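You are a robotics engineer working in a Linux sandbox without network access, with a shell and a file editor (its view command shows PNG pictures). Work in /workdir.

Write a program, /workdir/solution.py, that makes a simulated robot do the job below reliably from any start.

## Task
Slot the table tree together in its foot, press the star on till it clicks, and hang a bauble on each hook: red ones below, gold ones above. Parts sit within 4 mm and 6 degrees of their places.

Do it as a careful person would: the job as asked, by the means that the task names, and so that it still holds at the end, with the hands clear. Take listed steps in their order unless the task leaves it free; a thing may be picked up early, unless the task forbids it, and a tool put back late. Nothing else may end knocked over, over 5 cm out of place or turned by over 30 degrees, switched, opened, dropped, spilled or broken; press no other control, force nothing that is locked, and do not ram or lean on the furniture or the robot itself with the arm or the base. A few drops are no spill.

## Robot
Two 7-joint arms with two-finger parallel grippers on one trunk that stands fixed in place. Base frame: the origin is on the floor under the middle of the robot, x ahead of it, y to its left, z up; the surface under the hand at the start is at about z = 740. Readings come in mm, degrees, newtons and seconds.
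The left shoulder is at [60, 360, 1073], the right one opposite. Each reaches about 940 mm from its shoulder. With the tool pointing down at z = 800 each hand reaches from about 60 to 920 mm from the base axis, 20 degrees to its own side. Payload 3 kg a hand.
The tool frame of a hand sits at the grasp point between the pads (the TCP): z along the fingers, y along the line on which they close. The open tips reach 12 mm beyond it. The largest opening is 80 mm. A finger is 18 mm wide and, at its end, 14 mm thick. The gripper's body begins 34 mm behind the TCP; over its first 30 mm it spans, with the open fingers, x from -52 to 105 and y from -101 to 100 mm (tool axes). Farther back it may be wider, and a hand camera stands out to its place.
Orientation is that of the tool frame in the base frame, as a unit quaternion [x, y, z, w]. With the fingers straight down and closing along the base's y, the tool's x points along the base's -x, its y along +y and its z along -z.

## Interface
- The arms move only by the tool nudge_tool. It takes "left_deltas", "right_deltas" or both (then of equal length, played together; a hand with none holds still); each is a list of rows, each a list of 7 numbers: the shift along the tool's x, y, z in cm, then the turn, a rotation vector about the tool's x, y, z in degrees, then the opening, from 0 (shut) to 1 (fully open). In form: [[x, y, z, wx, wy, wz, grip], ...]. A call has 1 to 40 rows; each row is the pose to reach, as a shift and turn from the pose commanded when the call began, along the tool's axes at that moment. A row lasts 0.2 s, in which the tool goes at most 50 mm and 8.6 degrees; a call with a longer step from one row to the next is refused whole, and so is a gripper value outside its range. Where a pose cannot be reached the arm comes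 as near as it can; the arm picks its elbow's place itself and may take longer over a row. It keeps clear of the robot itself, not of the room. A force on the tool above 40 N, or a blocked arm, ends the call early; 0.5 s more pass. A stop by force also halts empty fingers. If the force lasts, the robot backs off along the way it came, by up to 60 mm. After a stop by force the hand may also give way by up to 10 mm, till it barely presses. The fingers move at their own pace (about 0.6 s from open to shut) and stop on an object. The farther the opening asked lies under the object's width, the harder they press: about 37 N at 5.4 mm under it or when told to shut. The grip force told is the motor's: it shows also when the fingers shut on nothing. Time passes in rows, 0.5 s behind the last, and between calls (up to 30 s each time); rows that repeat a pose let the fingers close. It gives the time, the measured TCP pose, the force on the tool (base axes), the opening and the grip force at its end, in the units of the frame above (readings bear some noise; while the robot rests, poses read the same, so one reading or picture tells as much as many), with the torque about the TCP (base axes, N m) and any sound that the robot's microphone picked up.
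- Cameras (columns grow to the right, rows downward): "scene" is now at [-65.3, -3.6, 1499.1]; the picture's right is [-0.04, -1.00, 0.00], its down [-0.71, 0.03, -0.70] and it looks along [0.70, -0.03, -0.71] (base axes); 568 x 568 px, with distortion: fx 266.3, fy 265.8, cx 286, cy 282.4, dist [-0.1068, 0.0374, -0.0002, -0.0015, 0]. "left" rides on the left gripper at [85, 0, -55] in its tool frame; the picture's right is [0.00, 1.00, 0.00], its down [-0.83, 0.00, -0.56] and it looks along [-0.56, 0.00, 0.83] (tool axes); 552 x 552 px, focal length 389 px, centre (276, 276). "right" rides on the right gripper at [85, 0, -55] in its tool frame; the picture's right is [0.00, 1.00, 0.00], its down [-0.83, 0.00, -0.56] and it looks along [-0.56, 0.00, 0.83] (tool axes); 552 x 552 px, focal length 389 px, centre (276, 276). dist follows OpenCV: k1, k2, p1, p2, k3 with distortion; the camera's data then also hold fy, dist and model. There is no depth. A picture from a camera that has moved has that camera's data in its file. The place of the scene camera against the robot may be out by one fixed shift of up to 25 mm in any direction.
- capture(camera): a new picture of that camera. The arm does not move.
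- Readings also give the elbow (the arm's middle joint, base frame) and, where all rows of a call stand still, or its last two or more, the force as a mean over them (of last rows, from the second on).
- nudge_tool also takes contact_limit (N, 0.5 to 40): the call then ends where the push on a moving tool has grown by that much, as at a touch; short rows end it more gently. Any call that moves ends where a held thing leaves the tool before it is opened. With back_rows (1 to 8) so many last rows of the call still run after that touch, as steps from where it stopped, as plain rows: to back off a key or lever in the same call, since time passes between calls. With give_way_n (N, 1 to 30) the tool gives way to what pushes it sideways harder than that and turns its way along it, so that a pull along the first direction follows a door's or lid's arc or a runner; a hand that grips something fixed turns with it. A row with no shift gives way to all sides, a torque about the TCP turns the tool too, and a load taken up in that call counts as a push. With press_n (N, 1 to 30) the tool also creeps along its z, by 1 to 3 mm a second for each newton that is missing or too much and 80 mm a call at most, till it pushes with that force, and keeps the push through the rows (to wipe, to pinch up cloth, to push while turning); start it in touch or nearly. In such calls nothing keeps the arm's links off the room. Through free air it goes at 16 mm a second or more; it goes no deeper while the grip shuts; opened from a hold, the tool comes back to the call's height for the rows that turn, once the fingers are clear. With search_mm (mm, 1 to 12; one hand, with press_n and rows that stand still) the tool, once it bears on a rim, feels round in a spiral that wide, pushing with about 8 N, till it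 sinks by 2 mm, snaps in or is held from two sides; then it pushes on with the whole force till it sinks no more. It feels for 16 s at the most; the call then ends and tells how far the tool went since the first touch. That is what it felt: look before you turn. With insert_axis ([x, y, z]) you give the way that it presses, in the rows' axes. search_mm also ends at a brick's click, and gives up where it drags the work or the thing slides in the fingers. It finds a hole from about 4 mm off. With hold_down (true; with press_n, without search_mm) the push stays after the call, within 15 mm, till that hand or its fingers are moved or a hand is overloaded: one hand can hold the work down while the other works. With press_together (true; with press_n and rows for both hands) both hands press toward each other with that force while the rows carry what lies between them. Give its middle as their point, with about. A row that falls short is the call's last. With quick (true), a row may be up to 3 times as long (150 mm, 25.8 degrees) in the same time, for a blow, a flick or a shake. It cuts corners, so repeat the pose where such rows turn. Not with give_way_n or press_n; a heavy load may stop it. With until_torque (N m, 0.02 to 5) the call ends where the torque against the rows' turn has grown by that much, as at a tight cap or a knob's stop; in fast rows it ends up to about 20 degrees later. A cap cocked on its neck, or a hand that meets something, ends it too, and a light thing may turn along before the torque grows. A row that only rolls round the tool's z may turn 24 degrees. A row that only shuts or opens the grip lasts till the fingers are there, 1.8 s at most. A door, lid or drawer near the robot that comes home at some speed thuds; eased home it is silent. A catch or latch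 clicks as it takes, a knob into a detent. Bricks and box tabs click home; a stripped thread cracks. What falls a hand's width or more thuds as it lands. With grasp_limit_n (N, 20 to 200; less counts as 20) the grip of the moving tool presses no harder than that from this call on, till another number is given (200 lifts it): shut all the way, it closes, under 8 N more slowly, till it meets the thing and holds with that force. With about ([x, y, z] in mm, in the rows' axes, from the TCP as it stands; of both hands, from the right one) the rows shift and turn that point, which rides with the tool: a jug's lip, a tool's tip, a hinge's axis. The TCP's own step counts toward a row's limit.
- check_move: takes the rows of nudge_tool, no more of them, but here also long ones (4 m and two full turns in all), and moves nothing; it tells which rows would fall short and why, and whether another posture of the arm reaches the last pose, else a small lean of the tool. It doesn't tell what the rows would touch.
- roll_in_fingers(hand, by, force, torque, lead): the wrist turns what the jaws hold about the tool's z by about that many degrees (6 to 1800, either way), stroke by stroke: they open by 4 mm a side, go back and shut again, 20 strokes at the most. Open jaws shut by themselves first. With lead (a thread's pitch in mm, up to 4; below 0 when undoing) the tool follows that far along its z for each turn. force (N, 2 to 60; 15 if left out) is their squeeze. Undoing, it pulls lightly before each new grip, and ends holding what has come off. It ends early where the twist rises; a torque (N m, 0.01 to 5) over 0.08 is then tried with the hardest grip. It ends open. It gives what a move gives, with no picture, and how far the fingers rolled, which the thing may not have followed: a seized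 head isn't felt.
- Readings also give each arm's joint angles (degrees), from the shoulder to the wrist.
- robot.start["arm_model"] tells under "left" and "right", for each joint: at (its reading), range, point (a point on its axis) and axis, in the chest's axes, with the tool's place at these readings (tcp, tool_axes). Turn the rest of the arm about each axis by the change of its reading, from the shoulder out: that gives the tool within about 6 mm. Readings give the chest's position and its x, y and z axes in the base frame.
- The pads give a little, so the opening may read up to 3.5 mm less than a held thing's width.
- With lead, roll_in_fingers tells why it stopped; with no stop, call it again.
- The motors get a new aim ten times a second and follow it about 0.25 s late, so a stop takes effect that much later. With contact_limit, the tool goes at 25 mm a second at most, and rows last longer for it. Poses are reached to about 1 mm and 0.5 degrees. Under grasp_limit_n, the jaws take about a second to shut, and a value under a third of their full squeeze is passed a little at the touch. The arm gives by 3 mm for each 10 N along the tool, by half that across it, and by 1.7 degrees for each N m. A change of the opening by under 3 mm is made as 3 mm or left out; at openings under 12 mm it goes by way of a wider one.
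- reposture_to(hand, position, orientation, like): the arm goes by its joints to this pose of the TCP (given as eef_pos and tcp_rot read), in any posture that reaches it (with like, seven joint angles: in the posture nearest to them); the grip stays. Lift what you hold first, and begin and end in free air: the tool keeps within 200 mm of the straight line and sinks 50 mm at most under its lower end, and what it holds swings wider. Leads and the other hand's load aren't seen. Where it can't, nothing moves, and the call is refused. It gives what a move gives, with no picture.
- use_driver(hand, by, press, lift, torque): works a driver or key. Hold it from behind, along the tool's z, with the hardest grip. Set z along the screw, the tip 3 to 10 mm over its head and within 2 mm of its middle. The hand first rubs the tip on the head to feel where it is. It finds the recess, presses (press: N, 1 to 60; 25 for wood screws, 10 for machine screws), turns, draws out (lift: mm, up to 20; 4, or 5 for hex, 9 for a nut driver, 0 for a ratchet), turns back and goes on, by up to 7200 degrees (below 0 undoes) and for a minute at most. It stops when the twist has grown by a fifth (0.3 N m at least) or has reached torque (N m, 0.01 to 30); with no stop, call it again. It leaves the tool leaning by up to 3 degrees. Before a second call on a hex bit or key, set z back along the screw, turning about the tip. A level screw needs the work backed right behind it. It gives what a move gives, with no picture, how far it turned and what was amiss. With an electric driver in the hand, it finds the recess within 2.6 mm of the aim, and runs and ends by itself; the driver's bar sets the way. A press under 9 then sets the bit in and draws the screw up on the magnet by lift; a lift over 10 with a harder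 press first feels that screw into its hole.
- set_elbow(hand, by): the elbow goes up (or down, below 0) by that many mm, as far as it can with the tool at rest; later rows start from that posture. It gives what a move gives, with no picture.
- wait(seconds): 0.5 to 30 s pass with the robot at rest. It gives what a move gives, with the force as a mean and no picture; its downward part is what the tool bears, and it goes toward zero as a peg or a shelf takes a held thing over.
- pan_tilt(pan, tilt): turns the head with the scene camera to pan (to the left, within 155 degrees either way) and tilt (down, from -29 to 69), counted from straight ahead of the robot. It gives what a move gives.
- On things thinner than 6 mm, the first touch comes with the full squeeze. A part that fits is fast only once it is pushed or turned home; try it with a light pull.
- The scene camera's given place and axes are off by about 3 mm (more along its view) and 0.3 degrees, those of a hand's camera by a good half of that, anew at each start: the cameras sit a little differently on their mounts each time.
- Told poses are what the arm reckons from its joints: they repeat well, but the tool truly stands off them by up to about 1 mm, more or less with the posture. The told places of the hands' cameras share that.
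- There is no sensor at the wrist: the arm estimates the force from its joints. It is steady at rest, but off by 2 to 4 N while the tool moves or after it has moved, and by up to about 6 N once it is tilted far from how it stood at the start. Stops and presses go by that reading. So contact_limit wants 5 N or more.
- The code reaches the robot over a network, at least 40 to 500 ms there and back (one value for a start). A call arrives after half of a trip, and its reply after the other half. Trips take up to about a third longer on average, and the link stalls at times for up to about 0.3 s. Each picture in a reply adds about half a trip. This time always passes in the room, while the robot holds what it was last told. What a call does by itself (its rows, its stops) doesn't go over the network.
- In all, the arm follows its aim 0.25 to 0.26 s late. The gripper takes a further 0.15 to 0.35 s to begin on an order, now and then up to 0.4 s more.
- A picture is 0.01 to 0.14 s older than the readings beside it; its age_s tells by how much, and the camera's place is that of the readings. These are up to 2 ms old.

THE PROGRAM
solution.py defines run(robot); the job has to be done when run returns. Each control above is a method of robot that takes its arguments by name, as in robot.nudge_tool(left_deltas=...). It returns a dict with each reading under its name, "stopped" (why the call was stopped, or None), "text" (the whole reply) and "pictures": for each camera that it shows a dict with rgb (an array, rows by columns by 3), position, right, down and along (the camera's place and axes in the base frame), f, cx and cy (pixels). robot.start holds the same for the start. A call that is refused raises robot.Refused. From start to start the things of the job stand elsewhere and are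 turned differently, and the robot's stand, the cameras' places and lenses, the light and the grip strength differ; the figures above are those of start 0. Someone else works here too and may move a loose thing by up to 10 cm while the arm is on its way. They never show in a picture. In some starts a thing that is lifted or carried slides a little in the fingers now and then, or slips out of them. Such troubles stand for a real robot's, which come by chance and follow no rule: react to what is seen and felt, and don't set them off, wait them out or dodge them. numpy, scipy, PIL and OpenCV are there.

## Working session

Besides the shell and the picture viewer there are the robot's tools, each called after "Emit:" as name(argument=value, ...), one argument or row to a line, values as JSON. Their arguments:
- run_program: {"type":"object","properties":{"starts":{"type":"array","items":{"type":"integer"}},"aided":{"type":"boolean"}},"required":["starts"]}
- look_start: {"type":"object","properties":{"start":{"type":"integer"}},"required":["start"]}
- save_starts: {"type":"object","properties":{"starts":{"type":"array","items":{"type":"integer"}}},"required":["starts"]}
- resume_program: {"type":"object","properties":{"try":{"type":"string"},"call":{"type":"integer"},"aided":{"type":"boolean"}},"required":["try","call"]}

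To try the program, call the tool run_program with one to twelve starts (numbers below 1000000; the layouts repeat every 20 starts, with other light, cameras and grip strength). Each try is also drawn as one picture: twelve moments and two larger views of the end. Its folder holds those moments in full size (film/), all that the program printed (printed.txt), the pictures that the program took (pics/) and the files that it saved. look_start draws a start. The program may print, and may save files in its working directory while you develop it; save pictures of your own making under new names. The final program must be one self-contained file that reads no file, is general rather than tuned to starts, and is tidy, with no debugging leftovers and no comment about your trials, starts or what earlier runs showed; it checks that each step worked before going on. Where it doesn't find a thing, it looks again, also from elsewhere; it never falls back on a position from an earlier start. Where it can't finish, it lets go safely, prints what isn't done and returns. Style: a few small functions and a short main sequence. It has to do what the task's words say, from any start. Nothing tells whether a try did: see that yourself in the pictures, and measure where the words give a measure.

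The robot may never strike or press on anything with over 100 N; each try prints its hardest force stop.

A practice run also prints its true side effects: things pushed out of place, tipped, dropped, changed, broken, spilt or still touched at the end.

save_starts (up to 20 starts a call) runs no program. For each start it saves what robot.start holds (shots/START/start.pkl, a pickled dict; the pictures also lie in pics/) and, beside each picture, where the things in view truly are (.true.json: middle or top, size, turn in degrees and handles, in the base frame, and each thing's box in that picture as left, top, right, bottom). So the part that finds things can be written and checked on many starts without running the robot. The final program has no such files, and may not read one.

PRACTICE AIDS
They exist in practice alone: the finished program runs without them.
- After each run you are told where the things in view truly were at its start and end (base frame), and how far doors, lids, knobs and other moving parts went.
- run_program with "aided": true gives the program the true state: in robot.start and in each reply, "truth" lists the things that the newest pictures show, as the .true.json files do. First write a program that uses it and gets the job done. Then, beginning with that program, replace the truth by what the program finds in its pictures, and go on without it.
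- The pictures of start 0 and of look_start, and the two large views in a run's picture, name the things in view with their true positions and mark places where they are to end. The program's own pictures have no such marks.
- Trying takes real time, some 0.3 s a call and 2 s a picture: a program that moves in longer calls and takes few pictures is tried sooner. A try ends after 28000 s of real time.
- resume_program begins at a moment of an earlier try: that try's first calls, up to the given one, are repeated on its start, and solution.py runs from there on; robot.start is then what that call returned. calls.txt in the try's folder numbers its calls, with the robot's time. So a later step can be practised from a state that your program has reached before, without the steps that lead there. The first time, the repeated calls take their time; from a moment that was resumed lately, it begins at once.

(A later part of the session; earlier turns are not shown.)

```bash
cd /workdir && ls && ls src dev && wc -l src/*.py && cat build.py
```

```text
build.py
dev
final_candidate1.py
final_candidate2.py
log.txt
pics
runs
shots
solution.py
src
src_bak1
src_bak2
src_bak3
src_bak4
src_bak5
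src_bak6
src_bak7
src_bak8
src_bak9
start0
tab.py
dev:
cams.py
col.py
drops.py
ed.py
ex1.py
ex2.py
ex3.py
ex4.py
ex5.py
ex6.py
ex7.py
fake.py
fallen.pkl
fk.py
flip.py
geo.py
lay.py
lean.py
lg.sh
lg2.sh
lg3.sh
lg4.sh
lib0.py
log.py
main.py
mkres.py
mont.py
off.py
plan1.py
plan2.py
plan3.py
plan4.py
plan5.py
q6.py
res.sh
sab.py
t1.py
t2.py
t3.py
t4.py
t5.py
t6.py
t7.py
t8.py
v1.py
v10.py
v11.py
v12.py
v13.py
v14.py
v15.py
v16.py
v17.py
v18.py
v19.py
v2.py
v20.py
v21.py
v22.py
v23.py
v24.py
v25.py
v26.py
v27.py
v28.py
v29.py
v3.py
v30.py
v31.py
v4.py
v5.py
v6.py
v7.py
v8.py
v9.py
wr.py

src:
a_geometry.py
b_vision.py
c_arm.py
d_find.py
d_g_stand.py
e_tree.py
f_star.py
g_baubles.py
h_main.py
  258 src/a_geometry.py
  263 src/b_vision.py
  312 src/c_arm.py
  183 src/d_find.py
   59 src/d_g_stand.py
  282 src/e_tree.py
  102 src/f_star.py
  257 src/g_baubles.py
  126 src/h_main.py
 1842 total
import sys,glob
src='\n\n\n'.join(open(f).read().strip('\n') for f in sorted(glob.glob('/workdir/src/*.py')))+'\n'
for f in sys.argv[1:]: src+='\n'+open(f).read()
open('/workdir/solution.py','w').write(src.rstrip()+'\n')
```

```bash
cd /workdir && cp -r src src_bak10 && cat src/a_geometry.py src/b_vision.py
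```

```text
"""Slots the table tree together, presses its star on and hangs its six baubles.

Lengths are in mm and angles in degrees. A pose is a 4 x 4 matrix in the base frame.
"""
import copy
import itertools

import cv2
import numpy as np
from scipy.spatial import KDTree
from scipy.spatial.transform import Rotation

# ---------------------------------------------------------------- geometry

X, Y, Z = np.eye(3)
CORNERS = np.array(list(itertools.product((-1, 1), repeat=3)))
RANDOM = np.random.default_rng(0)


def unit(v):
    return v / np.linalg.norm(v, axis=-1, keepdims=True)


def heading(angle):
    return np.array([np.cos(np.radians(angle)), np.sin(np.radians(angle)), 0.0])


def bearing(v):
    return np.degrees(np.arctan2(v[1], v[0]))


def wrap(angle, period=360):
    return (angle + period / 2) % period - period / 2


def pose(place=(0, 0, 0), turn=(0, 0, 0)):
    """The pose with this place and this rotation vector."""
    T = np.eye(4)
    T[:3, :3] = Rotation.from_rotvec(np.radians(turn)).as_matrix()
    T[:3, 3] = place
    return T


def random_poses(n, place, spread):
    """Poses that are turned anyhow and scattered about this place."""
    poses = np.tile(np.eye(4), (n, 1, 1))
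    poses[:, :3, :3] = Rotation.from_quat(RANDOM.normal(size=(n, 4))).as_matrix()
    poses[:, :3, 3] = RANDOM.normal(place, spread, (n, 3))
    return poses


def upright(place, yaw):
    return pose(place, yaw * Z)


def place_of(T):
    return T[:3, 3]


def yaw_of(T):
    return bearing(T[:3, 0])


def turn_of(T):
    return np.degrees(Rotation.from_matrix(T[:3, :3]).as_rotvec())


def tilt_of(T):
    return np.degrees(np.arccos(np.clip(T[2, 2], -1, 1)))


def inverse(T):
    return np.linalg.inv(T)


def carry(T, points):
    return points @ T[:3, :3].T + T[:3, 3]


def shifted(T, by):
    return pose(by) @ T


def turned(T, angle, pivot):
    """This pose, turned about the upright through the pivot."""
    return upright(pivot, angle) @ shifted(T, -pivot)


def apart(A, B):
    """Distance and angle between two poses."""
    D = inverse(A) @ B
    return np.linalg.norm(place_of(D)), np.linalg.norm(turn_of(D))


def gap(a, b):
    """The least distance between two sets of points."""
    return KDTree(a).query(b)[0].min()


def between(start, ways, step, turn):
    """Poses from start through ways, at most step mm and turn degrees apart."""
    out = []
    for goal in ways:
        far, angle = apart(start, goal)
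        D = inverse(start) @ goal
        n = int(max(1, np.ceil(far / step), np.ceil(angle / turn)))
        out += [start @ pose(place_of(D) * k / n, turn_of(D) * k / n) for k in range(1, n + 1)]
        start = goal
    return out


def tool(place, yaw, lean):
    """Tool pose that faces yaw with the camera behind, the fingers swung forward from straight down by lean."""
    return upright(place, yaw) @ pose(turn=(180 - lean) * Y)


# ---------------------------------------------------------------- the parts

class Sheet:
    """An outline in the x-z plane with a thickness along y, told from its surroundings by a colour."""

    def __init__(self, loops, thickness, colour, spacing, face_only=False):
        self.loops = [np.insert(np.array(loop, float), 1, 0, axis=1) for loop in loops]
        self.half, self.colour, self.face_only = thickness / 2, colour, face_only
        points, along = [], []
        for loop in self.loops:
            for a, b in zip(loop, np.roll(loop, -1, axis=0)):
                n = max(1, int(np.linalg.norm(b - a) / spacing))
                points += [a + (b - a) * (k + 0.5) / n for k in range(n)]
                along += [unit(b - a)] * n
        self.points, self.along = np.array(points), np.array(along)
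        self.outward = np.cross(Y, self.along)
        self.bulk = np.vstack([self.loops[0] + side * self.half * Y for side in (1, -1)])

    def covers(self, T):
        """Whether this pose lies well inside the outline."""
        return cv2.pointPolygonTest(np.float32(self.loops[0][:, ::2]), (T[0, 3], T[2, 3]), True) > 1.5

    def edges(self, eye):
        """Points of the outline as seen from eye, with its direction and the way out of the colour."""
        side = np.full(len(self.points), np.sign(eye[1]))
        if not self.face_only:
            side[np.sum((eye - self.points) * self.outward, axis=1) > 0] *= -1
        points = self.points + np.outer(side * self.half, Y)
        facing = np.abs(unit(eye - points)[:, 1]) > (0.12 if self.face_only else 0)
        return points[facing], self.along[facing], self.outward[facing]


class Ball:
    def __init__(self, radius, colour):
        self.radius, self.colour = radius, colour
        self.bulk = radius * unit(np.array([way for way in itertools.product((-1, 0, 1), repeat=3) if any(way)]))

    def edges(self, eye):
        sight, sine = unit(eye), self.radius / np.linalg.norm(eye)
        a = unit(np.cross(sight, [0.31, 0.17, 0.93]))
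        b = np.cross(sight, a)
        angles = np.linspace(0, 2 * np.pi, 48, endpoint=False)[:, None]
        outward = a * np.cos(angles) + b * np.sin(angles)
        return self.radius * (sine * sight + np.sqrt(1 - sine ** 2) * outward), np.cross(sight, outward), outward


class Tube:
    """The lower end of an upright tube, seen from above or from the side."""

    def __init__(self, radius, height, colour):
        self.radius, self.height, self.colour = radius, height, colour
        self.bulk = CORNERS * (radius, radius, height) + height * Z

    def edges(self, eye):
        wide = np.degrees(np.arccos(self.radius / np.linalg.norm(eye[:2])))
        sides = [(heading(bearing(eye) + a), z) for a in (wide, -wide) for z in np.arange(1.5, self.height, 0.7)]
        rim = [heading(bearing(eye) + a) for a in range(-50, 51, 10)]
        edges = [(self.radius * out + z * Z, Z, out) for out, z in sides]
        edges += [(self.radius * out, np.cross(Z, out), -Z) for out in rim]
        return map(np.array, zip(*edges))


def mirrored(right, left):
    return right + [(-x, z) for x, z in reversed(left)]


def circle(radius, n):
    return [tuple(radius * heading(360 * k / n)[:2]) for k in range(n)]


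def hook(tip, z):
    return [(tip, z), (tip, z + 7), (tip - 3, z + 7), (tip - 3, z + 4), (tip - 11, z + 4), (tip - 11, z + 7)]


# A half's frame lies under the middle of its trunk, with x toward its hooks.
TRUNK, CROWN = [(20.5, 0), (22, 2), (22, 66)], [(18, 166), (34, 166), (7, 200)]
HOOKED = TRUNK + hook(83.5, 66) + [(57.8, 73), (26, 126)] + hook(69.5, 126) + [(42.75, 133)] + CROWN
PLAIN = TRUNK + [(62, 66), (26, 126), (48, 126)] + CROWN
TOP_SLOT, LOW_SLOT = [(4.8, 200), (2.8, 196), (2.8, 100)], [(2.8, 100), (2.8, 4), (4.8, 0)]
PEG = [(2.5, 200), (2.5, 211), (1.5, 212)]
FOUR = Sheet([mirrored(HOOKED + TOP_SLOT, HOOKED + TOP_SLOT)], 5, 'green', 3, True)
TWO = Sheet([mirrored(LOW_SLOT + HOOKED + PEG, LOW_SLOT + PLAIN + PEG)], 5, 'green', 3, True)
NOTCH = {'red': np.array([76.5, 0, 70]), 'gold': np.array([62.5, 0, 130])}
HOOK_TIP = Sheet([[(2.5, 0), (2.5, 7), (-2.5, 7), (-2.5, 0)]], 0, 'light', 0.5)
TREE_TOP, PEG_TOP = 200, 212

# The rack's frame lies under its middle, level with the floor of its slots.
RACK_BLOCK = CORNERS * (105, 85, 12)
IN_RACK = {FOUR: pose((16, 40, 0)), TWO: pose((-16, -40, 0))}
IN_FOOT = {FOUR: pose(), TWO: pose(turn=-90 * Z)}

# The foot's frame lies in the middle of its cross, level with the floor of its slots.
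FOOT_HALF, FOOT_DEPTH = 50, 15
FOOT_BLOCK = CORNERS * (FOOT_HALF, FOOT_HALF, FOOT_DEPTH)
CROSS = [(2.75, -22.5), (2.75, -2.75), (22.5, -2.75), (22.5, 2.75), (2.75, 2.75), (2.75, 22.5)]
FOOT_TOP = Sheet([mirrored([(50, -50), (50, 50)], [(50, -50), (50, 50)]), mirrored(CROSS, CROSS)[::-1]],
                 0, 'white', 2.5, True)

# The star's frame lies under its socket; a bauble's lies in its ball, with x along its ring's axis.
STAR_POINTS = [tuple((10.8 if k % 2 == 0 else 24) * heading(36 * k - 90)[:2] + (0, 34)) for k in range(10)]
STAR, SOCKET = Sheet([STAR_POINTS], 8, 'gold', 2), Tube(7, 11, 'gold')
STAR_SHADOW = Sheet([[(7, 0), (7, 18.9), *STAR_POINTS[1:], (-7, 18.9), (-7, 0)]], 8, 'gold', 3)
RING = Sheet([circle(10, 32), circle(7.5, 24)[::-1]], 3, 'gold', 3)
LIGHT_RING = Sheet([circle(10, 48), circle(7.5, 48)[::-1]], 3, 'light', 3)
RING_HOLE, BALL_DROP, BALL_RADIUS = 7.5, 23.3, 12.8
RING_PLACE = pose(BALL_DROP * Z, 90 * Z)
BALLS = {colour: Ball(BALL_RADIUS, colour) for colour in NOTCH}

# The board's frame lies in the middle of its top.
BOARD_BLOCK, SEAT_HEIGHT, STAR_SEAT = CORNERS * (95, 95, 8) - 8 * Z, 10, (0, 60, 0)
BOARD_PEG = CORNERS * (3, 3, 12) + STAR_SEAT
SEATS = {'red': np.array([(0, 0, 0), (60, -60, 0), (-60, -60, 0)]),
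         'gold': np.array([(60, 0, 0), (-60, 0, 0), (0, -60, 0)])}

# A model is a list of shapes, each with its pose in the thing's frame.
FOOT_MODEL = [(FOOT_TOP, pose((0, 0, FOOT_DEPTH), 90 * X))]
STAR_MODEL = [(STAR, pose()), (SOCKET, pose())]
RING_ON_GREEN = [(LIGHT_RING, pose(turn=90 * Z)), (Ball(BALL_RADIUS, 'light'), pose(-BALL_DROP * Z))]
NOTCH_MODEL = [(HOOK_TIP, pose((7, 0, -4), 90 * Z))]
TABLE_Z = 740
RACK_Z, FOOT_Z, BOARD_Z = TABLE_Z + 4, TABLE_Z + 6, TABLE_Z + 16
BALL_Z = BOARD_Z + SEAT_HEIGHT


def model(*shapes):
    return [(shape, pose()) for shape in shapes]


def bulk_of(shapes, T):
    """Points round each shape of a thing at this pose."""
    return [carry(T @ local, shape.bulk) for shape, local in shapes]


def rim_of(half, T):
    """Points round each bit of the outline of a half at this pose."""
    return list(carry(T, half.points[:, None] + CORNERS * (1, 4, 0)))


def bauble_model(colour):
    return [(BALLS[colour], pose()), (RING, RING_PLACE)]


# ---------------------------------------------------------------- vision

CONTRAST = {'green': 0.10, 'light': 0.10, 'white': 0.10, 'gold': 0.08, 'red': 0.15}
WARM_WHITE = np.array([1.02, 1, 0.95])


class View:
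    """A picture, its camera and a map for each colour of the parts. The gains take out its colour cast."""

    def __init__(self, picture, mount=None, gains=1):
        axes = Rotation.from_matrix(np.transpose([picture[k] for k in ('right', 'down', 'along')]))
        self.told = pose(picture['position'], np.degrees(axes.as_rotvec()))
        self.pose = self.told if mount is None else self.told @ mount
        self.focal = np.array([picture['f'], picture.get('fy', picture['f'])])
        self.centre = np.array([picture['cx'], picture['cy']]) - 0.5
        self.dist = np.array(picture.get('dist', np.zeros(5)), float)
        self.raw = cv2.GaussianBlur(np.asarray(picture['rgb'], np.float32), (0, 0), 0.6)
        rgb = self.raw * np.float32(gains)
        r, g, b = cv2.split(np.log(rgb + 8))
        self.maps = {'green': -rgb[..., 0] / 128, 'light': rgb[..., 0] / 128, 'white': rgb[..., 2] / 128,
                     'red': r - g, 'gold': g - b - 0.6 * (r - g)}
        self.masks = {'green': (r - g < -0.13) & (g - b > 0.13),
                      'white': (r - b < np.percentile(r - b, 35) + 0.15) & (rgb[..., 2] > 60),
                      'red': r - g > 0.62, 'gold': (self.maps['gold'] > 0.39) & (r - g > -0.05)}
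        self.tinged = dict(self.masks, green=(r - g < 0.1) & (g - b > 0.1), light=r - g > -0.05)
        self.blind = np.zeros(rgb.shape[:2], np.uint8)

    def project(self, points, camera=None):
        camera = self.pose if camera is None else camera
        p = (points - place_of(camera)) @ camera[:3, :3]
        x, y = np.moveaxis(p[..., :2] / np.maximum(p[..., 2:], 5), -1, 0)
        if self.dist.any():
            k1, k2, p1, p2, k3 = self.dist
            s = np.minimum(x * x + y * y, 3)
            g = 1 + s * (k1 + s * (k2 + s * k3))
            x, y = x * g + 2 * p1 * x * y + p2 * (s + 2 * x * x), y * g + p1 * (s + 2 * y * y) + 2 * p2 * x * y
        return np.stack([x, y], axis=-1) * self.focal + self.centre

    def at_height(self, pixel, z):
        """The point at height z that shows at this pixel."""
        xy = (np.array(pixel, float) - self.centre) / self.focal
        xy = cv2.undistortPoints(xy.reshape(1, 1, 2), np.eye(3), self.dist).ravel()
        ray = self.pose[:3, :3] @ np.append(xy, 1)
        return place_of(self.pose) + ray * (z - self.pose[2, 3]) / min(ray[2], -1e-3)

    def scale(self, point):
        """Pixels per mm at this point."""
        return self.focal[0] / max((point - place_of(self.pose)) @ self.pose[:3, 2], 20)

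    def silhouette(self, sheet, T):
        mask = np.zeros_like(self.blind)
        front, back = (self.project(carry(T, sheet.loops[0] + side * sheet.half * Y)) for side in (1, -1))
        for polygon in (front, back, (front + back) / 2):
            cv2.fillPoly(mask, [np.int32(polygon.round())], 1)
        return mask

    def hide(self, points):
        """Marks the convex hull of these points as covered."""
        cv2.fillPoly(self.blind, [cv2.convexHull(np.int32(self.project(points)))], 1)

    def hide_thing(self, shapes, T):
        for points in bulk_of(shapes, T):
            self.hide((points[:, None] + 2 * CORNERS).reshape(-1, 3))


def sample(image, pixels, border=0.0):
    pixels = np.float32(pixels)
    grid = pixels.reshape(len(pixels), -1, 2)
    values = cv2.remap(np.float32(image), grid[..., 0], grid[..., 1], cv2.INTER_LINEAR, borderValue=border)
    return values.reshape(pixels.shape[:-1])


def white_balance(views, foot):
    """The gains under which the foot's top shows as a warm white, from where it is least overexposed."""
    top = carry(foot, np.array([36 * heading(angle) + FOOT_DEPTH * Z for angle in range(0, 360, 10)]))
    seen = 1 + np.hstack([[sample(layer, view.project(top)) for layer in cv2.split(view.raw)] for view in views]).T
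    seen = seen[seen.max(axis=1) <= max(248, np.percentile(seen.max(axis=1), 25))]
    return WARM_WHITE / np.median(seen / seen[:, 1:2], axis=0)


def in_sight(view, points, covers):
    """Which points lie in the picture, free of the fingers, of the table and of the covering sheets."""
    pixels = view.project(points)
    free = sample(view.blind, pixels, 1.0) == 0
    free &= np.all((pixels > 3) & (pixels < np.array(view.blind.shape[::-1]) - 4), axis=1)
    for sheet, T in covers:
        eye, y = carry(inverse(T), place_of(view.pose))[1], carry(inverse(T), points)[:, 1]
        behind = (y * eye < 0) | (np.abs(y) < 8) | (abs(eye) < 8)
        free &= ~(behind & (sample(cv2.dilate(view.silhouette(sheet, T), np.ones((7, 7))), pixels) > 0))
    return free


def trace(view, shapes, T, reach, covers, floor):
    """Looks for the model's edges within reach (mm) of where pose T puts them.

    Gives the model's points, the edge normals in the picture, and how far along these the edge lies (or NaN).
    """
    found = [(np.zeros((0, 3)), np.zeros((0, 2)), np.zeros(0))]
    for shape, local in shapes:
        S = T @ local
        points, along, outward = shape.edges(carry(inverse(S), place_of(view.pose)))
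        if not len(points):
            continue
        keep = in_sight(view, carry(S, points), covers) & (carry(S, points)[:, 2] > floor)
        if not keep.any():
            continue
        points, along, outward = points[keep], along[keep], outward[keep]
        pixels = view.project(carry(S, points))
        tangent = unit(view.project(carry(S, points + 0.1 * along)) - pixels + 1e-9)
        normal = tangent[:, ::-1] * (1, -1)
        normal *= np.sign(np.sum((view.project(carry(S, points + 0.1 * outward)) - pixels) * normal, 1))[:, None]
        span = np.ceil(max(reach * view.scale(place_of(S)), 2))
        steps = np.arange(-span - 2.5, span + 3, 0.5)
        line = pixels[:, None] + steps[:, None] * normal[:, None]
        values = sum(sample(view.maps[shape.colour], line + k * tangent[:, None], np.nan) for k in (-1, 0, 1)) / 3
        drop = np.nan_to_num(values[:, :-4] - values[:, 4:])
        inside = sum(sample(view.tinged[shape.colour], line[:, 3:-3] - k * normal[:, None]) for k in (1, 2, 3)) > 0.4
        steps, peak = steps[3:-3], drop[:, 1:-1]
        good = (peak >= drop[:, :-2]) & (peak > drop[:, 2:]) & (peak > CONTRAST[shape.colour]) & inside
        rows, best = np.arange(len(peak)), np.argmax(good * peak / (1 + (steps / span) ** 2), axis=1)
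        a, b, c = (drop[rows, best + k] for k in range(3))
        offset = steps[best] + 0.25 * (a - c) / np.minimum(a - 2 * b + c, -1e-9)
        found.append((carry(local, points), normal,
                      np.where(good[rows, best], np.sum(pixels * normal, axis=1) + offset, np.nan)))
    return [np.concatenate(column) for column in zip(*found)]


def fit(views, shapes, guess, spread, reach, covers=(), floor=TABLE_Z, mount_spread=(0,) * 6):
    """Refines a pose on the edges in the views. Spreads tell how far each of its six parts may be off.

    Gives the pose, the share of the edges in sight that agree with it, and the mount of the views' camera.
    Blur moves all edges in or out alike, which the last of the unknowns takes up.
    """
    spread, x = np.array([*spread, *mount_spread, 0.5], float), np.zeros(13)
    free = np.flatnonzero(spread)
    cameras = [view.pose for view in views]

    def poses(x):
        v = x * spread
        return guess @ pose(v[:3], v[3:6]), pose(v[6:9], v[9:12])

    def misses(x):
        T, mount = poses(x)
        each = [np.sum(view.project(carry(T, points), camera @ mount) * normal, axis=1) - edge
                for view, camera, (points, normal, edge) in zip(views, cameras, traces)]
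        return np.concatenate(each) + x[12] * spread[12]

    for share in (1, 0.7, 0.4, 0.2, 0.1):
        traces = [trace(view, shapes, poses(x)[0], reach * share, covers, floor) for view in views]
        softness = max(0.5, 0.3 * reach * share * views[0].scale(place_of(guess)))
        for _ in range(4):
            miss = misses(x)
            seen = np.isfinite(miss)
            slope = np.array([(misses(x + 1e-3 * np.eye(13)[k]) - miss)[seen] * 1e3 for k in free])
            weighted = slope / (1 + (miss[seen] / softness) ** 2) ** 2
            x[free] -= np.linalg.solve(weighted @ slope.T + np.eye(len(free)), weighted @ miss[seen] + x[free])
        for view, camera in zip(views, cameras):
            view.pose = camera @ poses(x)[1]
    agree = np.abs(misses(x)) < max(1.2, 0.7 * views[-1].scale(place_of(guess)))
    return poses(x)[0], agree.sum() / max(len(agree), 25), inverse(views[0].told) @ views[0].pose


def blobs(view, colour, z):
    """Patches of a colour near the robot: their place if they lie at height z, and their area in square mm."""
    _, _, stats, centres = cv2.connectedComponentsWithStats(np.uint8(view.masks[colour]) & (1 - view.blind))
    found = [(view.at_height(centre, z), area) for centre, area in zip(centres[1:], stats[1:, 4]) if area >= 5]
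    return [(p, area / view.scale(p) ** 2) for p, area in found if 200 < p[0] and np.hypot(*p[:2]) < 1150]


def level_grid(z, cell):
    return np.stack(np.meshgrid(np.arange(250, 1100, cell), np.arange(-550, 550, cell), z), axis=-1)[:, :, 0]


def spot_balls(view, colour):
    """Rough centres of the balls of this colour that lie about on the table."""
    grid = level_grid(BALL_Z, 2)
    disc = cv2.getStructuringElement(cv2.MORPH_ELLIPSE, (15, 15))
    filled = cv2.filter2D(sample(view.masks[colour] > view.blind, view.project(grid)), -1, disc / disc.sum())
    filled = cv2.GaussianBlur(filled, (0, 0), 1.5)
    return list(grid[(filled > 0.44) & (filled == cv2.dilate(filled, disc))])


def spot_foot(view):
    """Rough pose of the foot, a white square with a dark cross, and how well it matches."""
    cell = 2.5
    grid = level_grid(FOOT_Z + FOOT_DEPTH, cell)
    pixels = view.project(grid)
    seen = sample(1 - view.blind, pixels) > 0.99
    light = sample(view.maps['white'], pixels) * seen
    white = sample(view.masks['white'], pixels) * seen
    plan = np.stack(np.meshgrid(*[np.arange(-32, 33) * cell] * 2, 0), axis=-1)[:, :, 0]
    best = (0, None)
    for yaw in range(0, 90, 5):
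        far, near = (f(np.abs(carry(upright((0, 0, 0), -yaw), plan)[..., :2]), axis=-1) for f in (np.max, np.min))
        square = cv2.GaussianBlur(np.float32(far < FOOT_HALF), (0, 0), 1)
        cross = cv2.GaussianBlur(np.float32((far < 22.5) & (near < 2.75)), (0, 0), 1)[20:-20, 20:-20]
        score = cv2.matchTemplate(light, -cross, cv2.TM_CCOEFF_NORMED)[20:-20, 20:-20].clip(0)
        score *= cv2.matchTemplate(light + 0.5 * white, square, cv2.TM_CCOEFF_NORMED).clip(0)
        row, column = np.unravel_index(np.argmax(score), score.shape)
        if score[row, column] > best[0]:
            best = (score[row, column], upright(grid[row + 32, column + 32] - FOOT_DEPTH * Z, yaw))
    return best[1], best[0]


def spot_sheets(view, seats, z, middle):
    """Rough poses of upright sheets that stand in these seats at height z, from their colour: the likeliest first."""
    colour = next(iter(seats)).colour
    mask = np.uint8(view.masks[colour]) & (1 - view.blind)

    def overlap(x, y, yaw):
        drawn = sum(view.silhouette(sheet, upright((x, y, z), yaw) @ seat) for sheet, seat in seats.items()) > 0
        left, top, width, height = cv2.boundingRect(np.uint8(drawn))
        rim = max(width, height) // 8
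        box = np.s_[max(top - rim, 0):top + height + rim, max(left - rim, 0):left + width + rim]
        both, either = drawn[box] & mask[box], (drawn[box] | mask[box]) > view.blind[box]
        return np.count_nonzero(both) / (np.count_nonzero(either) + 50)

    def climb(at):
        score, at = overlap(*at), np.array(at)
        for step in (1, 0.5, 0.25, 0.1):
            moves = step * np.vstack([np.eye(3), -np.eye(3)]) * (middle / 6, middle / 6, 16)
            while (best := max((overlap(*(at + move)), tuple(at + move)) for move in moves))[0] > score:
                score, at = best[0], np.array(best[1])
        return score, tuple(at)

    patches = sorted(blobs(view, colour, z + middle), key=lambda blob: -blob[1])[:4]
    seeds = [(*(p + middle / 3 * move)[:2], yaw) for p, _ in patches for yaw in range(0, 360, 20)
             for move in (0 * X, X, -X, Y, -Y)]
    found = sorted(map(climb, sorted(seeds, key=lambda seed: -overlap(*seed))[:8]), reverse=True)
    return [upright((x, y, z), yaw) for score, (x, y, yaw) in found if score > 0.45]


def guess_poses(views, sheet, local, places, wander):
    """Poses of a thing that lies anyhow at one of these places, from the colour of its sheet: the likeliest first.

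    The sheet has the pose local in the thing's frame. Random poses climb to where its outline parts the colours best.
    """
    random, every = np.random.default_rng(0), len(sheet.points) // 60 + 1
    size = np.linalg.norm(carry(local, sheet.points), axis=-1).max()

    def contrast(turns, places, share):
        blur, depth = share * size / 12, max(1, share * np.ptp(sheet.points[:, 2]) / 30)
        probes = [carry(local, (sheet.points + out * depth * sheet.outward)[::every]) for out in (-1.2, 2)]
        points = np.einsum('nij,kpj->nkpi', turns.as_matrix(), probes) + places[:, None, None]
        total = 0.1 * np.minimum(points[:, 0, :, 2].min(axis=1) - TABLE_Z + 2, 0) / blur
        for view in views:
            pixels = view.project(points)
            soft = sample(cv2.GaussianBlur(np.float32(view.masks[sheet.colour]), (0, 0),
                                           blur * view.scale(places[0])), pixels)
            total += np.mean((soft[:, 0] - soft[:, 1]) * (sample(view.blind, pixels[:, 0], 1.0) == 0), axis=1)
        return total

    turns = Rotation.from_quat(random.normal(size=(3000, 4)))
    places = random.choice(places, 3000) + wander * random.normal(size=(3000, 3))
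    for share, kept in zip(np.geomspace(1, 0.15, 12), np.geomspace(120, 8, 12).astype(int)):
        parents = np.argsort(-contrast(turns, places, share))[:kept].repeat(16)
        stir = share * random.normal(size=(2, len(parents), 3)) * (np.arange(len(parents)) % 16 > 0)[:, None]
        turns, places = Rotation.from_rotvec(0.15 * stir[0]) * turns[parents], places[parents] + wander * stir[1]
        best = contrast(turns, places, share).reshape(kept, 16).argmax(axis=1) + 16 * np.arange(kept)
        turns, places = turns[best], places[best]
    return [pose(place, np.degrees(turn)) for place, turn in zip(places, turns.as_rotvec())]
```

```bash
cd /workdir && cat src/c_arm.py src/d_find.py
```

```text
# ---------------------------------------------------------------- the arms

CLEAR_Z, LOW_Z, ELBOW_OUT = TABLE_Z + 290, TABLE_Z + 130, 1275
PLAIN_POSTURE = [0, 0, 0, 115, 0, 65, 10]
CAMERA_TILT = 34.3
CAMERA = pose((85, 0, -55), -CAMERA_TILT * Y) @ pose(turn=90 * Z)

# The way to the wall behind the table, and how far the hand may go that way at each height, past reels and a shelf.
WALL, WALL_LIMIT = heading(-44), ((1040, 1078, 1320, 1390), (750, 645, 645, 500))

# The wrist's middle joint sits behind the TCP and beside the tool's axis. Up to its limit it may be on any side.
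WRIST_BACK, WRIST_ASIDE, WRIST_LIMIT = 207, 88, 515
WRIST = Ball(70, 'white').bulk + (WRIST_ASIDE, 0, -WRIST_BACK)


def filled(*boxes):
    """Points all through these boxes, each given by opposite corners."""
    return np.array([point for low, high in boxes for point in itertools.product(
        *(np.linspace(a, b, 2 + (b - a) // 12) for a, b in zip(low, high)))])


# The gripper's body, its camera, the box across from that, and the wrist; then a finger of the shut hand.
HAND = filled(((-21, -102, -100), (21, 102, -34)), ((21, -15, -85), (105, 15, -48)),
              ((-52, -12, -80), (-21, 12, -46)), ((-42, -42, -272), (42, 42, -100)))
FINGER = filled(((-9, 0, -15), (9, 14, 12)), ((-9, 0, -34), (9, 30, -15)))


def fingers(T, opening):
    return [carry(T, (FINGER + opening / 2 * Y) * (1, side, 1)) for side in (1, -1)]


def whole_hand(T):
    return np.vstack([carry(T, HAND), *fingers(T, 50)])


class Relief:
    """A map of heights over the table, made of the hulls of these sets of points."""

    def __init__(self, things):
        heights = np.full((700, 700), TABLE_Z, np.float32)
        for points in sorted(things, key=lambda points: points[:, 2].max()):
            cv2.fillConvexPoly(heights, cv2.convexHull(self.cells(points)), points[:, 2].max())
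        self.heights = cv2.dilate(heights, np.ones((3, 3)))

    @staticmethod
    def cells(points):
        return np.int32(points[:, :2] / 2 + (0.5, 350.5)).clip(0, 699)

    def over(self, points):
        """How high these points are over the map."""
        columns, rows = self.cells(points).T
        return points[:, 2] - self.heights[rows, columns]

    def below(self, points):
        return self.over(points).min()

    def room(self, T, opening):
        """The room under the hand at this pose, less 3 mm for all but the fingers."""
        return min(self.below(carry(T, HAND)) - 3, *map(self.below, fingers(T, opening)))


class Trouble(Exception):
    """A step did not work."""


def require(condition, message):
    if not condition:
        raise Trouble(message)


class Arm:
    """One arm with its hand camera and that camera's last two views.

    While it carries a thing, load is that thing's model, held its pose in the tool's frame and source where it was.
    """

    def __init__(self, robot, side, relief):
        self.robot, self.side, self.relief = robot, side, relief
        self.sign = sign = 1 if side == 'left' else -1
        self.shoulder, self.middle_yaw = np.array([60, 360 * sign, 1073]), -75 * sign
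        self.rest = tool((370, 60 + 370 * sign, 1050), 0, 10)
        self.unbent = tool((490, 20 * sign, 1080), -20 * sign, 0)
        self.mount, self.gains, self.opening, self.heard, self.views = pose(), 1, 80, '', []
        self.held = self.load = self.source = None
        self.read(robot.start)

    def read(self, reply):
        turn = Rotation.from_quat(reply[self.side + '_tcp_rot']).as_rotvec()
        self.pose = pose(reply[self.side + '_eef_pos'], np.degrees(turn))
        self.width, self.joints = reply[self.side + '_gripper_width'], reply[self.side + '_joint angles']
        self.elbow_z, self.twist = reply[self.side + '_elbow'][2], pose(turn=self.sign * self.joints[6] * Z)
        self.heard += ''.join(line for line in reply['text'].splitlines() if line.startswith('heard'))
        if self.width < 1.5:
            self.held = None
        return reply.get('stopped')

    def rows(self, poses):
        steps = [inverse(self.pose) @ T for T in poses]
        return {self.side + '_deltas': [[*(place_of(D) / 10).tolist(), *turn_of(D).tolist(), self.opening / 80]
                                        for D in steps]}

    def push(self, *ways, step=40, turn=8, stay=0, **options):
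        """Goes through these poses, or as far as it gets. Tells why it was stopped, if it was."""
        poses = between(self.pose, ways, step, turn) + [ways[-1]] * stay
        for first in range(0, len(poses), 40):
            batch = poses[first:first + 40]
            stopped = self.read(self.robot.nudge_tool(**self.rows(batch), **options))
            if stopped or apart(self.pose, batch[-1])[0] > 5:
                return stopped

    def move(self, *ways, leeway=4, **options):
        """Goes through these poses in free air, to within leeway mm of the last and half as many degrees."""
        stopped = self.push(*ways, **options)
        if not stopped and 0.75 * leeway < apart(self.pose, ways[-1])[0] < 2 * leeway + 20:
            stopped = self.push(ways[-1], stay=1)
        far, angle = apart(self.pose, ways[-1])
        require(not stopped, stopped)
        require(max(far, 2 * angle) < leeway, f'the {self.side} hand fell short by {far:.0f} mm, {angle:.0f} degrees')

    def jaws(self, opening):
        self.opening = opening
        self.push(self.pose, stay=3)

    def slack(self, T):
        """By how many mm this tool pose lies within the arm's stretch."""
        x, y, z = carry(inverse(T), self.shoulder) + WRIST_BACK * Z
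        return 719 - np.hypot(z, np.hypot(x, y) - WRIST_ASIDE)

    def roll(self, T):
        """How far this tool pose is turned from the middle of the wrist's range."""
        return wrap(bearing(T[:3, 1]) - 90 - self.middle_yaw)

    def strain(self, poses):
        """For each of these tool poses, roughly how near the elbow and the wrist's joints come to their ends.

        It is infinite where the forearm would come near the wall or the tree.
        """
        def angle(a, b):
            return np.degrees(np.arccos(np.clip(np.sum(a * b, axis=1), -1, 1)))

        x, y, z, place = np.transpose(poses, (2, 0, 1))[..., :3]
        wrist = place - WRIST_BACK * z
        forearm = unit(wrist - self.shoulder - 400 * Z)
        hinge = unit(np.cross(forearm, z))
        shares = ((np.linalg.norm(wrist - self.shoulder, axis=1) - 520) / 160, (angle(forearm, z) - 80) / 55,
                  angle(hinge, unit(np.cross(Z, forearm))) / 110, angle(hinge, unit(y - x)) / 110)
        clear = (wrist @ WALL < WRIST_LIMIT) & (wrist @ Z > CLEAR_Z)
        return np.where(clear, np.sum(np.power(shares, 4), axis=0), np.inf)

    def may_swing_at_wall(self, T):
        """Whether the wrist is so little bent that it may turn over toward the wall on the way to this pose."""
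        bend = self.joints[5] * heading(self.joints[4])[0]
        return min(bend, self.joints[5]) < 10 and carry(T, -WRIST_BACK * Z) @ WALL > WRIST_LIMIT

    def facing(self, T):
        return bearing(place_of(T) - self.shoulder)

    def cargo(self):
        """Points round the held thing, in the tool's frame."""
        return np.zeros((1, 3)) if self.held is None else np.vstack(bulk_of(self.load, self.held))

    def wall_gap(self, T, body=HAND):
        points = carry(T, np.vstack([body, self.cargo()]))
        return np.min(np.interp(points[:, 2], *WALL_LIMIT) - points @ WALL)

    def off_wall(self, T, body=HAND):
        return shifted(T, min(self.wall_gap(T, body), 0) * WALL)

    def within_reach(self, T):
        """This pose, shifted till the arm is neither stretched nor folded right up, and off the wall."""
        while self.slack(T) < 15:
            T = shifted(T, 5 * unit(self.shoulder - place_of(T)))
        while self.slack(T) > 485:
            T = shifted(T, 5 * heading(self.facing(T)))
        return self.off_wall(T)

    def route(self, goal, height=None):
        """Poses that lead to the goal clear of the wall, by way of this height or of one that clears the tree."""
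        height = height or max(CLEAR_Z, FOOT_Z + PEG_TOP + 10 + np.linalg.norm(self.cargo(), axis=1).max())
        a, b = (self.within_reach(shifted(T, (height - T[2, 3]) * Z)) if T[2, 3] < height else T
                for T in (self.pose, goal))
        *rise, a = (self.off_wall(T, carry(self.twist, WRIST)) for T in between(self.pose, [a], 40, 8))
        middle = tool((place_of(a) + place_of(b)) / 2, self.middle_yaw + (self.roll(a) + self.roll(b)) / 2, 0)
        level = between(a, [middle, b] if abs(self.roll(a) - self.roll(b)) > 140 else [b], 38, 7.5)
        ways = [*rise, a, *map(self.within_reach, level[:-1]), b, goal]
        return list(map(self.off_wall, between(self.pose, ways, 44, 8)))

    def can_follow(self, poses):
        poses = poses[::-1][::len(poses) // 40 + 1][::-1]
        return 'every row is in reach' in self.robot.check_move(**self.rows(poses))['text']

    def can_reach(self, *ways):
        return (min(min(self.slack(T) - 8, self.wall_gap(T)) for T in ways) > 0
                and self.can_follow(self.route(ways[0]) + list(ways[1:])))

    def go_toward(self, goal):
        """Goes to this pose, or at least to its place."""
        path = self.route(goal)
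        if not self.can_follow(path):
            path = self.route(shifted(self.pose, place_of(goal) - place_of(self.pose)))
        stopped = self.push(*path)
        require(not stopped, stopped)

    def parked(self):
        return apart(self.pose, self.rest)[0] < 10

    def park(self):
        if not self.parked():
            self.go_toward(self.rest)

    def shift_elbow(self, by=400):
        self.read(self.robot.set_elbow(hand=self.side, by=by))

    def untwist(self):
        """Regains the plain posture far from the wall, with the elbow over the shoulder, where that takes no swing."""
        self.go_toward(self.unbent)
        for _ in range(5):
            self.shift_elbow()
            self.shift_elbow()
            try:
                stopped = self.read(self.robot.reposture_to(
                    hand=self.side, position=place_of(self.unbent).tolist(), like=PLAIN_POSTURE,
                    orientation=Rotation.from_matrix(self.unbent[:3, :3]).as_quat().tolist()))
                return require(not stopped, stopped)
            except self.robot.Refused:
                self.push(self.pose @ pose(turn=carry(self.twist, 20 * Y)), stay=1)
        raise Trouble(f'the {self.side} arm does not untwist')

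    def travel(self, goal, height=None, then=(), **options):
        """Goes to a pose by way of this height, in a posture from which it can go on through further poses."""
        if not self.can_follow([*self.route(goal, height), *then]):
            self.untwist()
        self.move(*self.route(goal, height), stay=1, **options)

    def look(self, at_load=False):
        """A view of the hand camera with the fingers hidden, and the held thing too unless that is looked at."""
        view = View(self.robot.capture(camera=self.side)['pictures'][self.side], self.mount, self.gains)
        for points in fingers(self.pose, self.width):
            view.hide((points[:, None] + 2 * CORNERS).reshape(-1, 3))
        if self.held is not None and not at_load:
            view.hide_thing(self.load, self.pose @ self.held)
        self.views = [*self.views[-1:], view]
        return view

    def look_at(self, target, distance, yaw, dip, height=None):
        """A view of the target from this distance or more, facing yaw and looking down by dip, past the load."""
        T, relief = tool((0, 0, 0), yaw, 90 - CAMERA_TILT - dip), self.relief()
        self.opening, sight = (80, Z) if self.held is None else (0, unit(Z + 0.3 * X))
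        goals = [self.within_reach(shifted(T, target - carry(T @ CAMERA, (distance + more) * sight)))
                 for more in range(0, 241, 20)]
        self.travel(next((T for T in goals if relief.room(T, 80) > 15), goals[-1]), height, leeway=40)
        if abs(self.joints[1]) > 20 and abs(self.joints[2]) > 60:
            self.shift_elbow()
        return self.look()

    def peek(self, T):
        """A pose short of this tool pose, from which the camera sees past the fingers."""
        aside = 20 * np.sign(wrap(self.facing(T) - self.middle_yaw) - self.roll(T))
        return self.within_reach(turned(T @ pose(-60 * Z), aside, place_of(T)))

    def fits(self, relief, T, opening):
        """Whether the hand gets at this pose from above, clear of the wall and of the things in the relief."""
        return (relief.room(T, opening) > 0 and self.wall_gap(T) > 0 and 8 < self.slack(T) < 490
                and relief.room(self.peek(T), opening) > 5)

    def ease_wrist(self, T):
        """Swings the elbow out if the fingers point outward at a pose near by, so that the wrist can turn over."""
        if T[:3, 2] @ heading(self.facing(T)) > 0.4 and self.slack(T) > 200 and self.elbow_z > ELBOW_OUT + 20:
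            self.shift_elbow(ELBOW_OUT - self.elbow_z)

    def take(self, thing, shapes, grasp, opening, width, height=None, then=(), entry=35 * Z):
        """Makes sure from close by that a thing is at this pose, comes in from the entry and shuts the fingers."""
        goal, self.opening = thing @ grasp, opening
        self.ease_wrist(goal)
        self.travel(self.peek(goal), height, [shifted(goal, entry), goal, *then], leeway=40)
        seen, share, _ = fit([self.look()], shapes, thing, (1, 1, 1, 0, 0, 0), 4)
        require(share > 0.15 and apart(seen, thing)[0] < 4, 'it is no longer where it was seen')
        self.move(shifted(goal, entry), step=12)
        self.shut_on(thing, shapes, grasp, width)

    def shut_on(self, thing, shapes, grasp, width):
        goal, opening = thing @ grasp, self.opening
        self.push(goal, step=5, stay=1, contact_limit=10)
        require(apart(self.pose, goal)[0] < 4, 'something is in the way of the hand')
        self.jaws(0)
        if not width - 3.5 < self.width < width + 1.5:
            self.let_go(opening)
            raise Trouble('the grasp missed')
        self.held, self.load, self.source = inverse(self.pose) @ thing, shapes, thing

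    def lift(self):
        self.move(shifted(self.pose, 20 * Z), self.within_reach(shifted(self.pose, 60 * Z)), step=15, leeway=20)

    def let_go(self, opening, away=None):
        self.jaws(opening)
        self.held = None
        self.move(self.pose @ pose(-45 * Z) if away is None else shifted(self.pose, away), step=15)

    def set_down(self, thing):
        """Lowers the held thing till it is at this pose or touches, and lets it go."""
        T, relief = thing @ inverse(self.held), self.relief()
        room = min(min(relief.room(way, self.width), relief.below(carry(way, self.cargo())))
                   for way in self.route(shifted(T, 40 * Z), LOW_Z))
        self.travel(shifted(T, 40 * Z), LOW_Z if room > 8 else None, [T], step=25)
        self.push(shifted(T, -1.5 * Z), step=2, contact_limit=6)
        self.let_go(min(self.width + 16, 80))

    def put_back(self):
        if self.held is not None:
            self.set_down(self.source)


# ---------------------------------------------------------------- finding things

SWEEP = [np.array([x, y, TABLE_Z]) for x, y in ((720, 30), (820, 230), (520, -160), (600, 200), (660, -220))]


def seek(arm, spot, near, name, height=None):
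    """Looks for a thing where it is expected, then all over the table. Gives what was spotted and the view."""
    for target, distance, by in [(p, 350, height) for p in near] + [(p, 480, None) for p in SWEEP]:
        view = arm.look_at(target, distance, arm.facing(pose(target)), 55, by)
        found = spot(view)
        if found is not None:
            return found, view
    raise Trouble(f'the {name} is nowhere to be seen')


def sharpen_foot(view):
    foot, score = spot_foot(view)
    if score > 0.2:
        foot, share, _ = fit([view], FOOT_MODEL, foot, (8, 8, 0, 0, 0, 5), 8)
        if share > 0.6:
            return foot


def find_foot(arm, near):
    """The foot's pose from views all round it, which also tell the hand camera's mount and colour cast."""
    foot, view = seek(arm, sharpen_foot, near, 'foot')
    views = [view] + [arm.look_at(place_of(foot), distance, arm.facing(foot) + turn, dip)
                      for distance, turn, dip in ((320, -40, 60), (380, 0, 38), (320, 40, 60))]
    foot, share, mount = fit(views, FOOT_MODEL, foot, (5, 5, 1, 0, 0, 3), 8, mount_spread=(2, 2, 2, 0.3, 0.3, 0.3))
    require(share > 0.8, 'the views of the foot do not agree')
    arm.mount, arm.gains = mount, white_balance(views, foot)
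    return foot


def fit_halves(views, poses):
    """Refines the poses of halves that may cover each other. Gives them with the share of their edges found."""
    poses, shares = dict(poses), {}
    for half in list(poses) * len(poses):
        covers = [(other, T) for other, T in poses.items() if other is not half]
        poses[half], shares[half], _ = fit(views, model(half), poses[half], (5, 5, 3, 3, 1, 3), 8, covers, FOOT_Z + 18)
    return poses, min(shares.values())


def side_views(arm, base):
    return [arm.look_at(carry(base, 100 * Z), 340, arm.facing(base) + aside, 35) for aside in (30, -30)]


def find_in_rack(arm, seats, near, foot):
    """Poses of halves that stand together in these seats, away from the foot."""
    def spot(view):
        return next((T for T in spot_sheets(view, seats, RACK_Z, 105) if apart(T, foot)[0] > 70), None)

    holder, view = seek(arm, spot, [p + 60 * Z for p in near], 'tree half')
    views = [view] + side_views(arm, holder)
    guesses = [T for T in map(spot, views) if T is not None and apart(T, holder)[0] < 60]
    tried = [fit_halves(views, {half: T @ pose(turn=turn * Z) @ seat for half, seat in seats.items()})
             for T in guesses for turn in (0, 180)]
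    poses, share = max(tried, key=lambda fitted: fitted[1])
    require(share > 0.45, 'the tree halves do not show clearly')
    return poses


def spot_tree(view, tree):
    """Rough poses of the halves in the foot, after a move from these poses."""
    base = tree[FOUR]
    seats = {half: inverse(base) @ T for half, T in tree.items()}
    for T in spot_sheets(view, seats, FOOT_Z, 105):
        if apart(T, base)[0] < 130:
            moved = upright(place_of(T), yaw_of(base) + wrap(yaw_of(T) - yaw_of(base), 180 / len(tree)))
            return {half: moved @ seat for half, seat in seats.items()}


def seated(tree):
    return all(abs(T[2, 3] - FOOT_Z) < 3.5 and tilt_of(T) < 4 for T in tree.values())


def find_tree(arm, tree):
    """Poses of the halves that stand in the foot, given their last known ones."""
    poses, share = fit_halves(side_views(arm, tree[FOUR]), tree)
    if share < 0.55 or not seated(poses):
        tree, view = seek(arm, lambda view: spot_tree(view, tree), [carry(tree[FOUR], 60 * Z)], 'tree')
        poses, share = fit_halves([view] + side_views(arm, tree[FOUR]), tree)
    require(share > 0.4, 'the tree does not show clearly')
    return poses


def two_views(arm, target, distance, height=None):
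    return [arm.look_at(target, distance, arm.facing(pose(target)) + aside, 52, height) for aside in (-28, 28)]


def spot_anyhow(views, shapes, sheet, middle, places):
    """The best pose of a thing with its middle near one of these places, flat if in doubt, and its share of edges."""
    centred = [(shape, pose(-middle * Z) @ local) for shape, local in shapes]
    poses = guess_poses(views, sheet, pose(-middle * Z), places, middle / 6)
    for kept in (3, 2, 2, 1):
        tried = [fit(views, centred, T, (3, 3, 3, 6, 6, 6), 2 + middle / 20) for T in poses]
        best, shares, _ = zip(*sorted(tried, key=lambda fitted: -fitted[1])[:kept])
        poses = [T @ pose(turn=turn) for T in best for turn in (0 * Z, 180 * Z, *12 * np.eye(3), *-12 * np.eye(3))]
    flat = best[0] @ pose(turn=wrap(bearing(best[0][2]) - 90, 180) * Z)
    flat, share, _ = fit(views, centred, flat, (3, 3, 3, 6, 6, 0), 2 + middle / 20)
    return (flat if share > 0.8 * shares[0] and abs(flat[2, 1]) > 0.9 else best[0]) @ pose(-middle * Z), shares[0]


def find_anyhow(arm, name, shapes, sheet, middle, near, hide):
    """The pose of a thing that may have fallen anyhow. Hide marks in a view what else has its colour."""
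    def spot(view):
        hide(view)
        patches = [view.project(p) for p, area in blobs(view, sheet.colour, BOARD_Z) if area > 300]
        rays = [[view.at_height(pixel, z) for z in (TABLE_Z + 5, BOARD_Z + 5, BOARD_Z + middle)] for pixel in patches]
        if not rays:
            return None
        places = max(rays, key=lambda places: spot_anyhow([view], shapes, sheet, middle, places)[1])
        views = two_views(arm, np.mean(places, axis=0), 120 + 2.7 * middle)
        for other in views:
            hide(other)
        T, share = spot_anyhow([view] + views, shapes, sheet, middle, places)
        return T if share > 0.42 else None

    return seek(arm, spot, near, name)[0]


def find_half(arm, half, others, near):
    def hide(view):
        for other, T in fit_halves([view], others)[0].items():
            view.blind |= cv2.dilate(view.silhouette(other, T), np.ones((9, 9)))

    return find_anyhow(arm, 'tree half', model(half), half, 100, near, hide)


def find_star(arm, seats):
    """The star's pose: in one of these seats, or wherever else it has got to."""
    for seat in seats:
        star, share, _ = fit(two_views(arm, carry(seat, 30 * Z), 200), STAR_MODEL, seat, (4, 4, 1, 1, 1, 6), 5)
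        if share > (0.55 if tilt_of(seat) < 45 else 0.3):
            return star
    near = [place_of(seats[0])]
    return find_anyhow(arm, 'star', STAR_MODEL, STAR_SHADOW, 30, near, lambda view: spot_baubles([view], []))


def spot_baubles(views, hanging):
    """The baubles that lie about in these views, each as its colour and its pose, apart from the hanging ones."""
    def distinct(a, b):
        return np.linalg.norm(a - b) > 15 and all(
            np.linalg.norm(view.project(a) - view.project(b)) > 7 * view.scale(a) for view in views)

    for view, (colour, T) in itertools.product(views, hanging):
        view.hide_thing(bauble_model(colour), T)
    balls = []
    for colour in NOTCH:
        tried = [fit(views, model(BALLS[colour]), pose(centre), (4, 4, 8, 0, 0, 0), 8)
                 for view in views for centre in spot_balls(view, colour)]
        for ball, share, _ in sorted(tried, key=lambda fitted: -fitted[1]):
            centre = place_of(ball)
            if share > 0.45 and abs(centre[2] - BALL_Z) < 20 and all(distinct(centre, place_of(T)) for _, T in balls):
                balls.append((colour, ball))
    for view, (colour, ball) in itertools.product(views, balls):
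        if colour == 'gold':
            view.hide(carry(ball, 1.1 * BALLS[colour].edges(place_of(view.pose) - place_of(ball))[0]))
    rings = [(colour, guess_poses(views, *bauble_model(colour)[1], [place_of(ball)], 0)[0]) for colour, ball in balls]
    return [(colour, fit(views, bauble_model(colour)[1:], T, (0.3, 0.3, 0.3, 4, 4, 6), 2.5)[0]) for colour, T in rings]


def place_board(baubles):
    """The pose of the board that has the most of these baubles in its seats."""
    def misfit(T):
        return sum(np.linalg.norm(carry(T, SEATS[colour] + SEAT_HEIGHT * Z) - place_of(ball), axis=1).min().clip(0, 20)
                   for colour, ball in baubles)

    return min((upright((*ball[:2, 3], BOARD_Z), yaw) for _, ball in baubles for yaw in range(360)), key=misfit)


def find_board(arm, near):
    """The board's pose and the baubles on it."""
    def spot(view):
        centres = spot_balls(view, 'red') + spot_balls(view, 'gold')
        return np.median(centres, axis=0) if len(centres) > 3 else None

    middle, _ = seek(arm, spot, near, 'bauble board')
    baubles = spot_baubles(two_views(arm, middle, 320), [])
    require(len(baubles) > 3, 'the baubles do not show clearly')
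    return place_board(baubles), baubles
```

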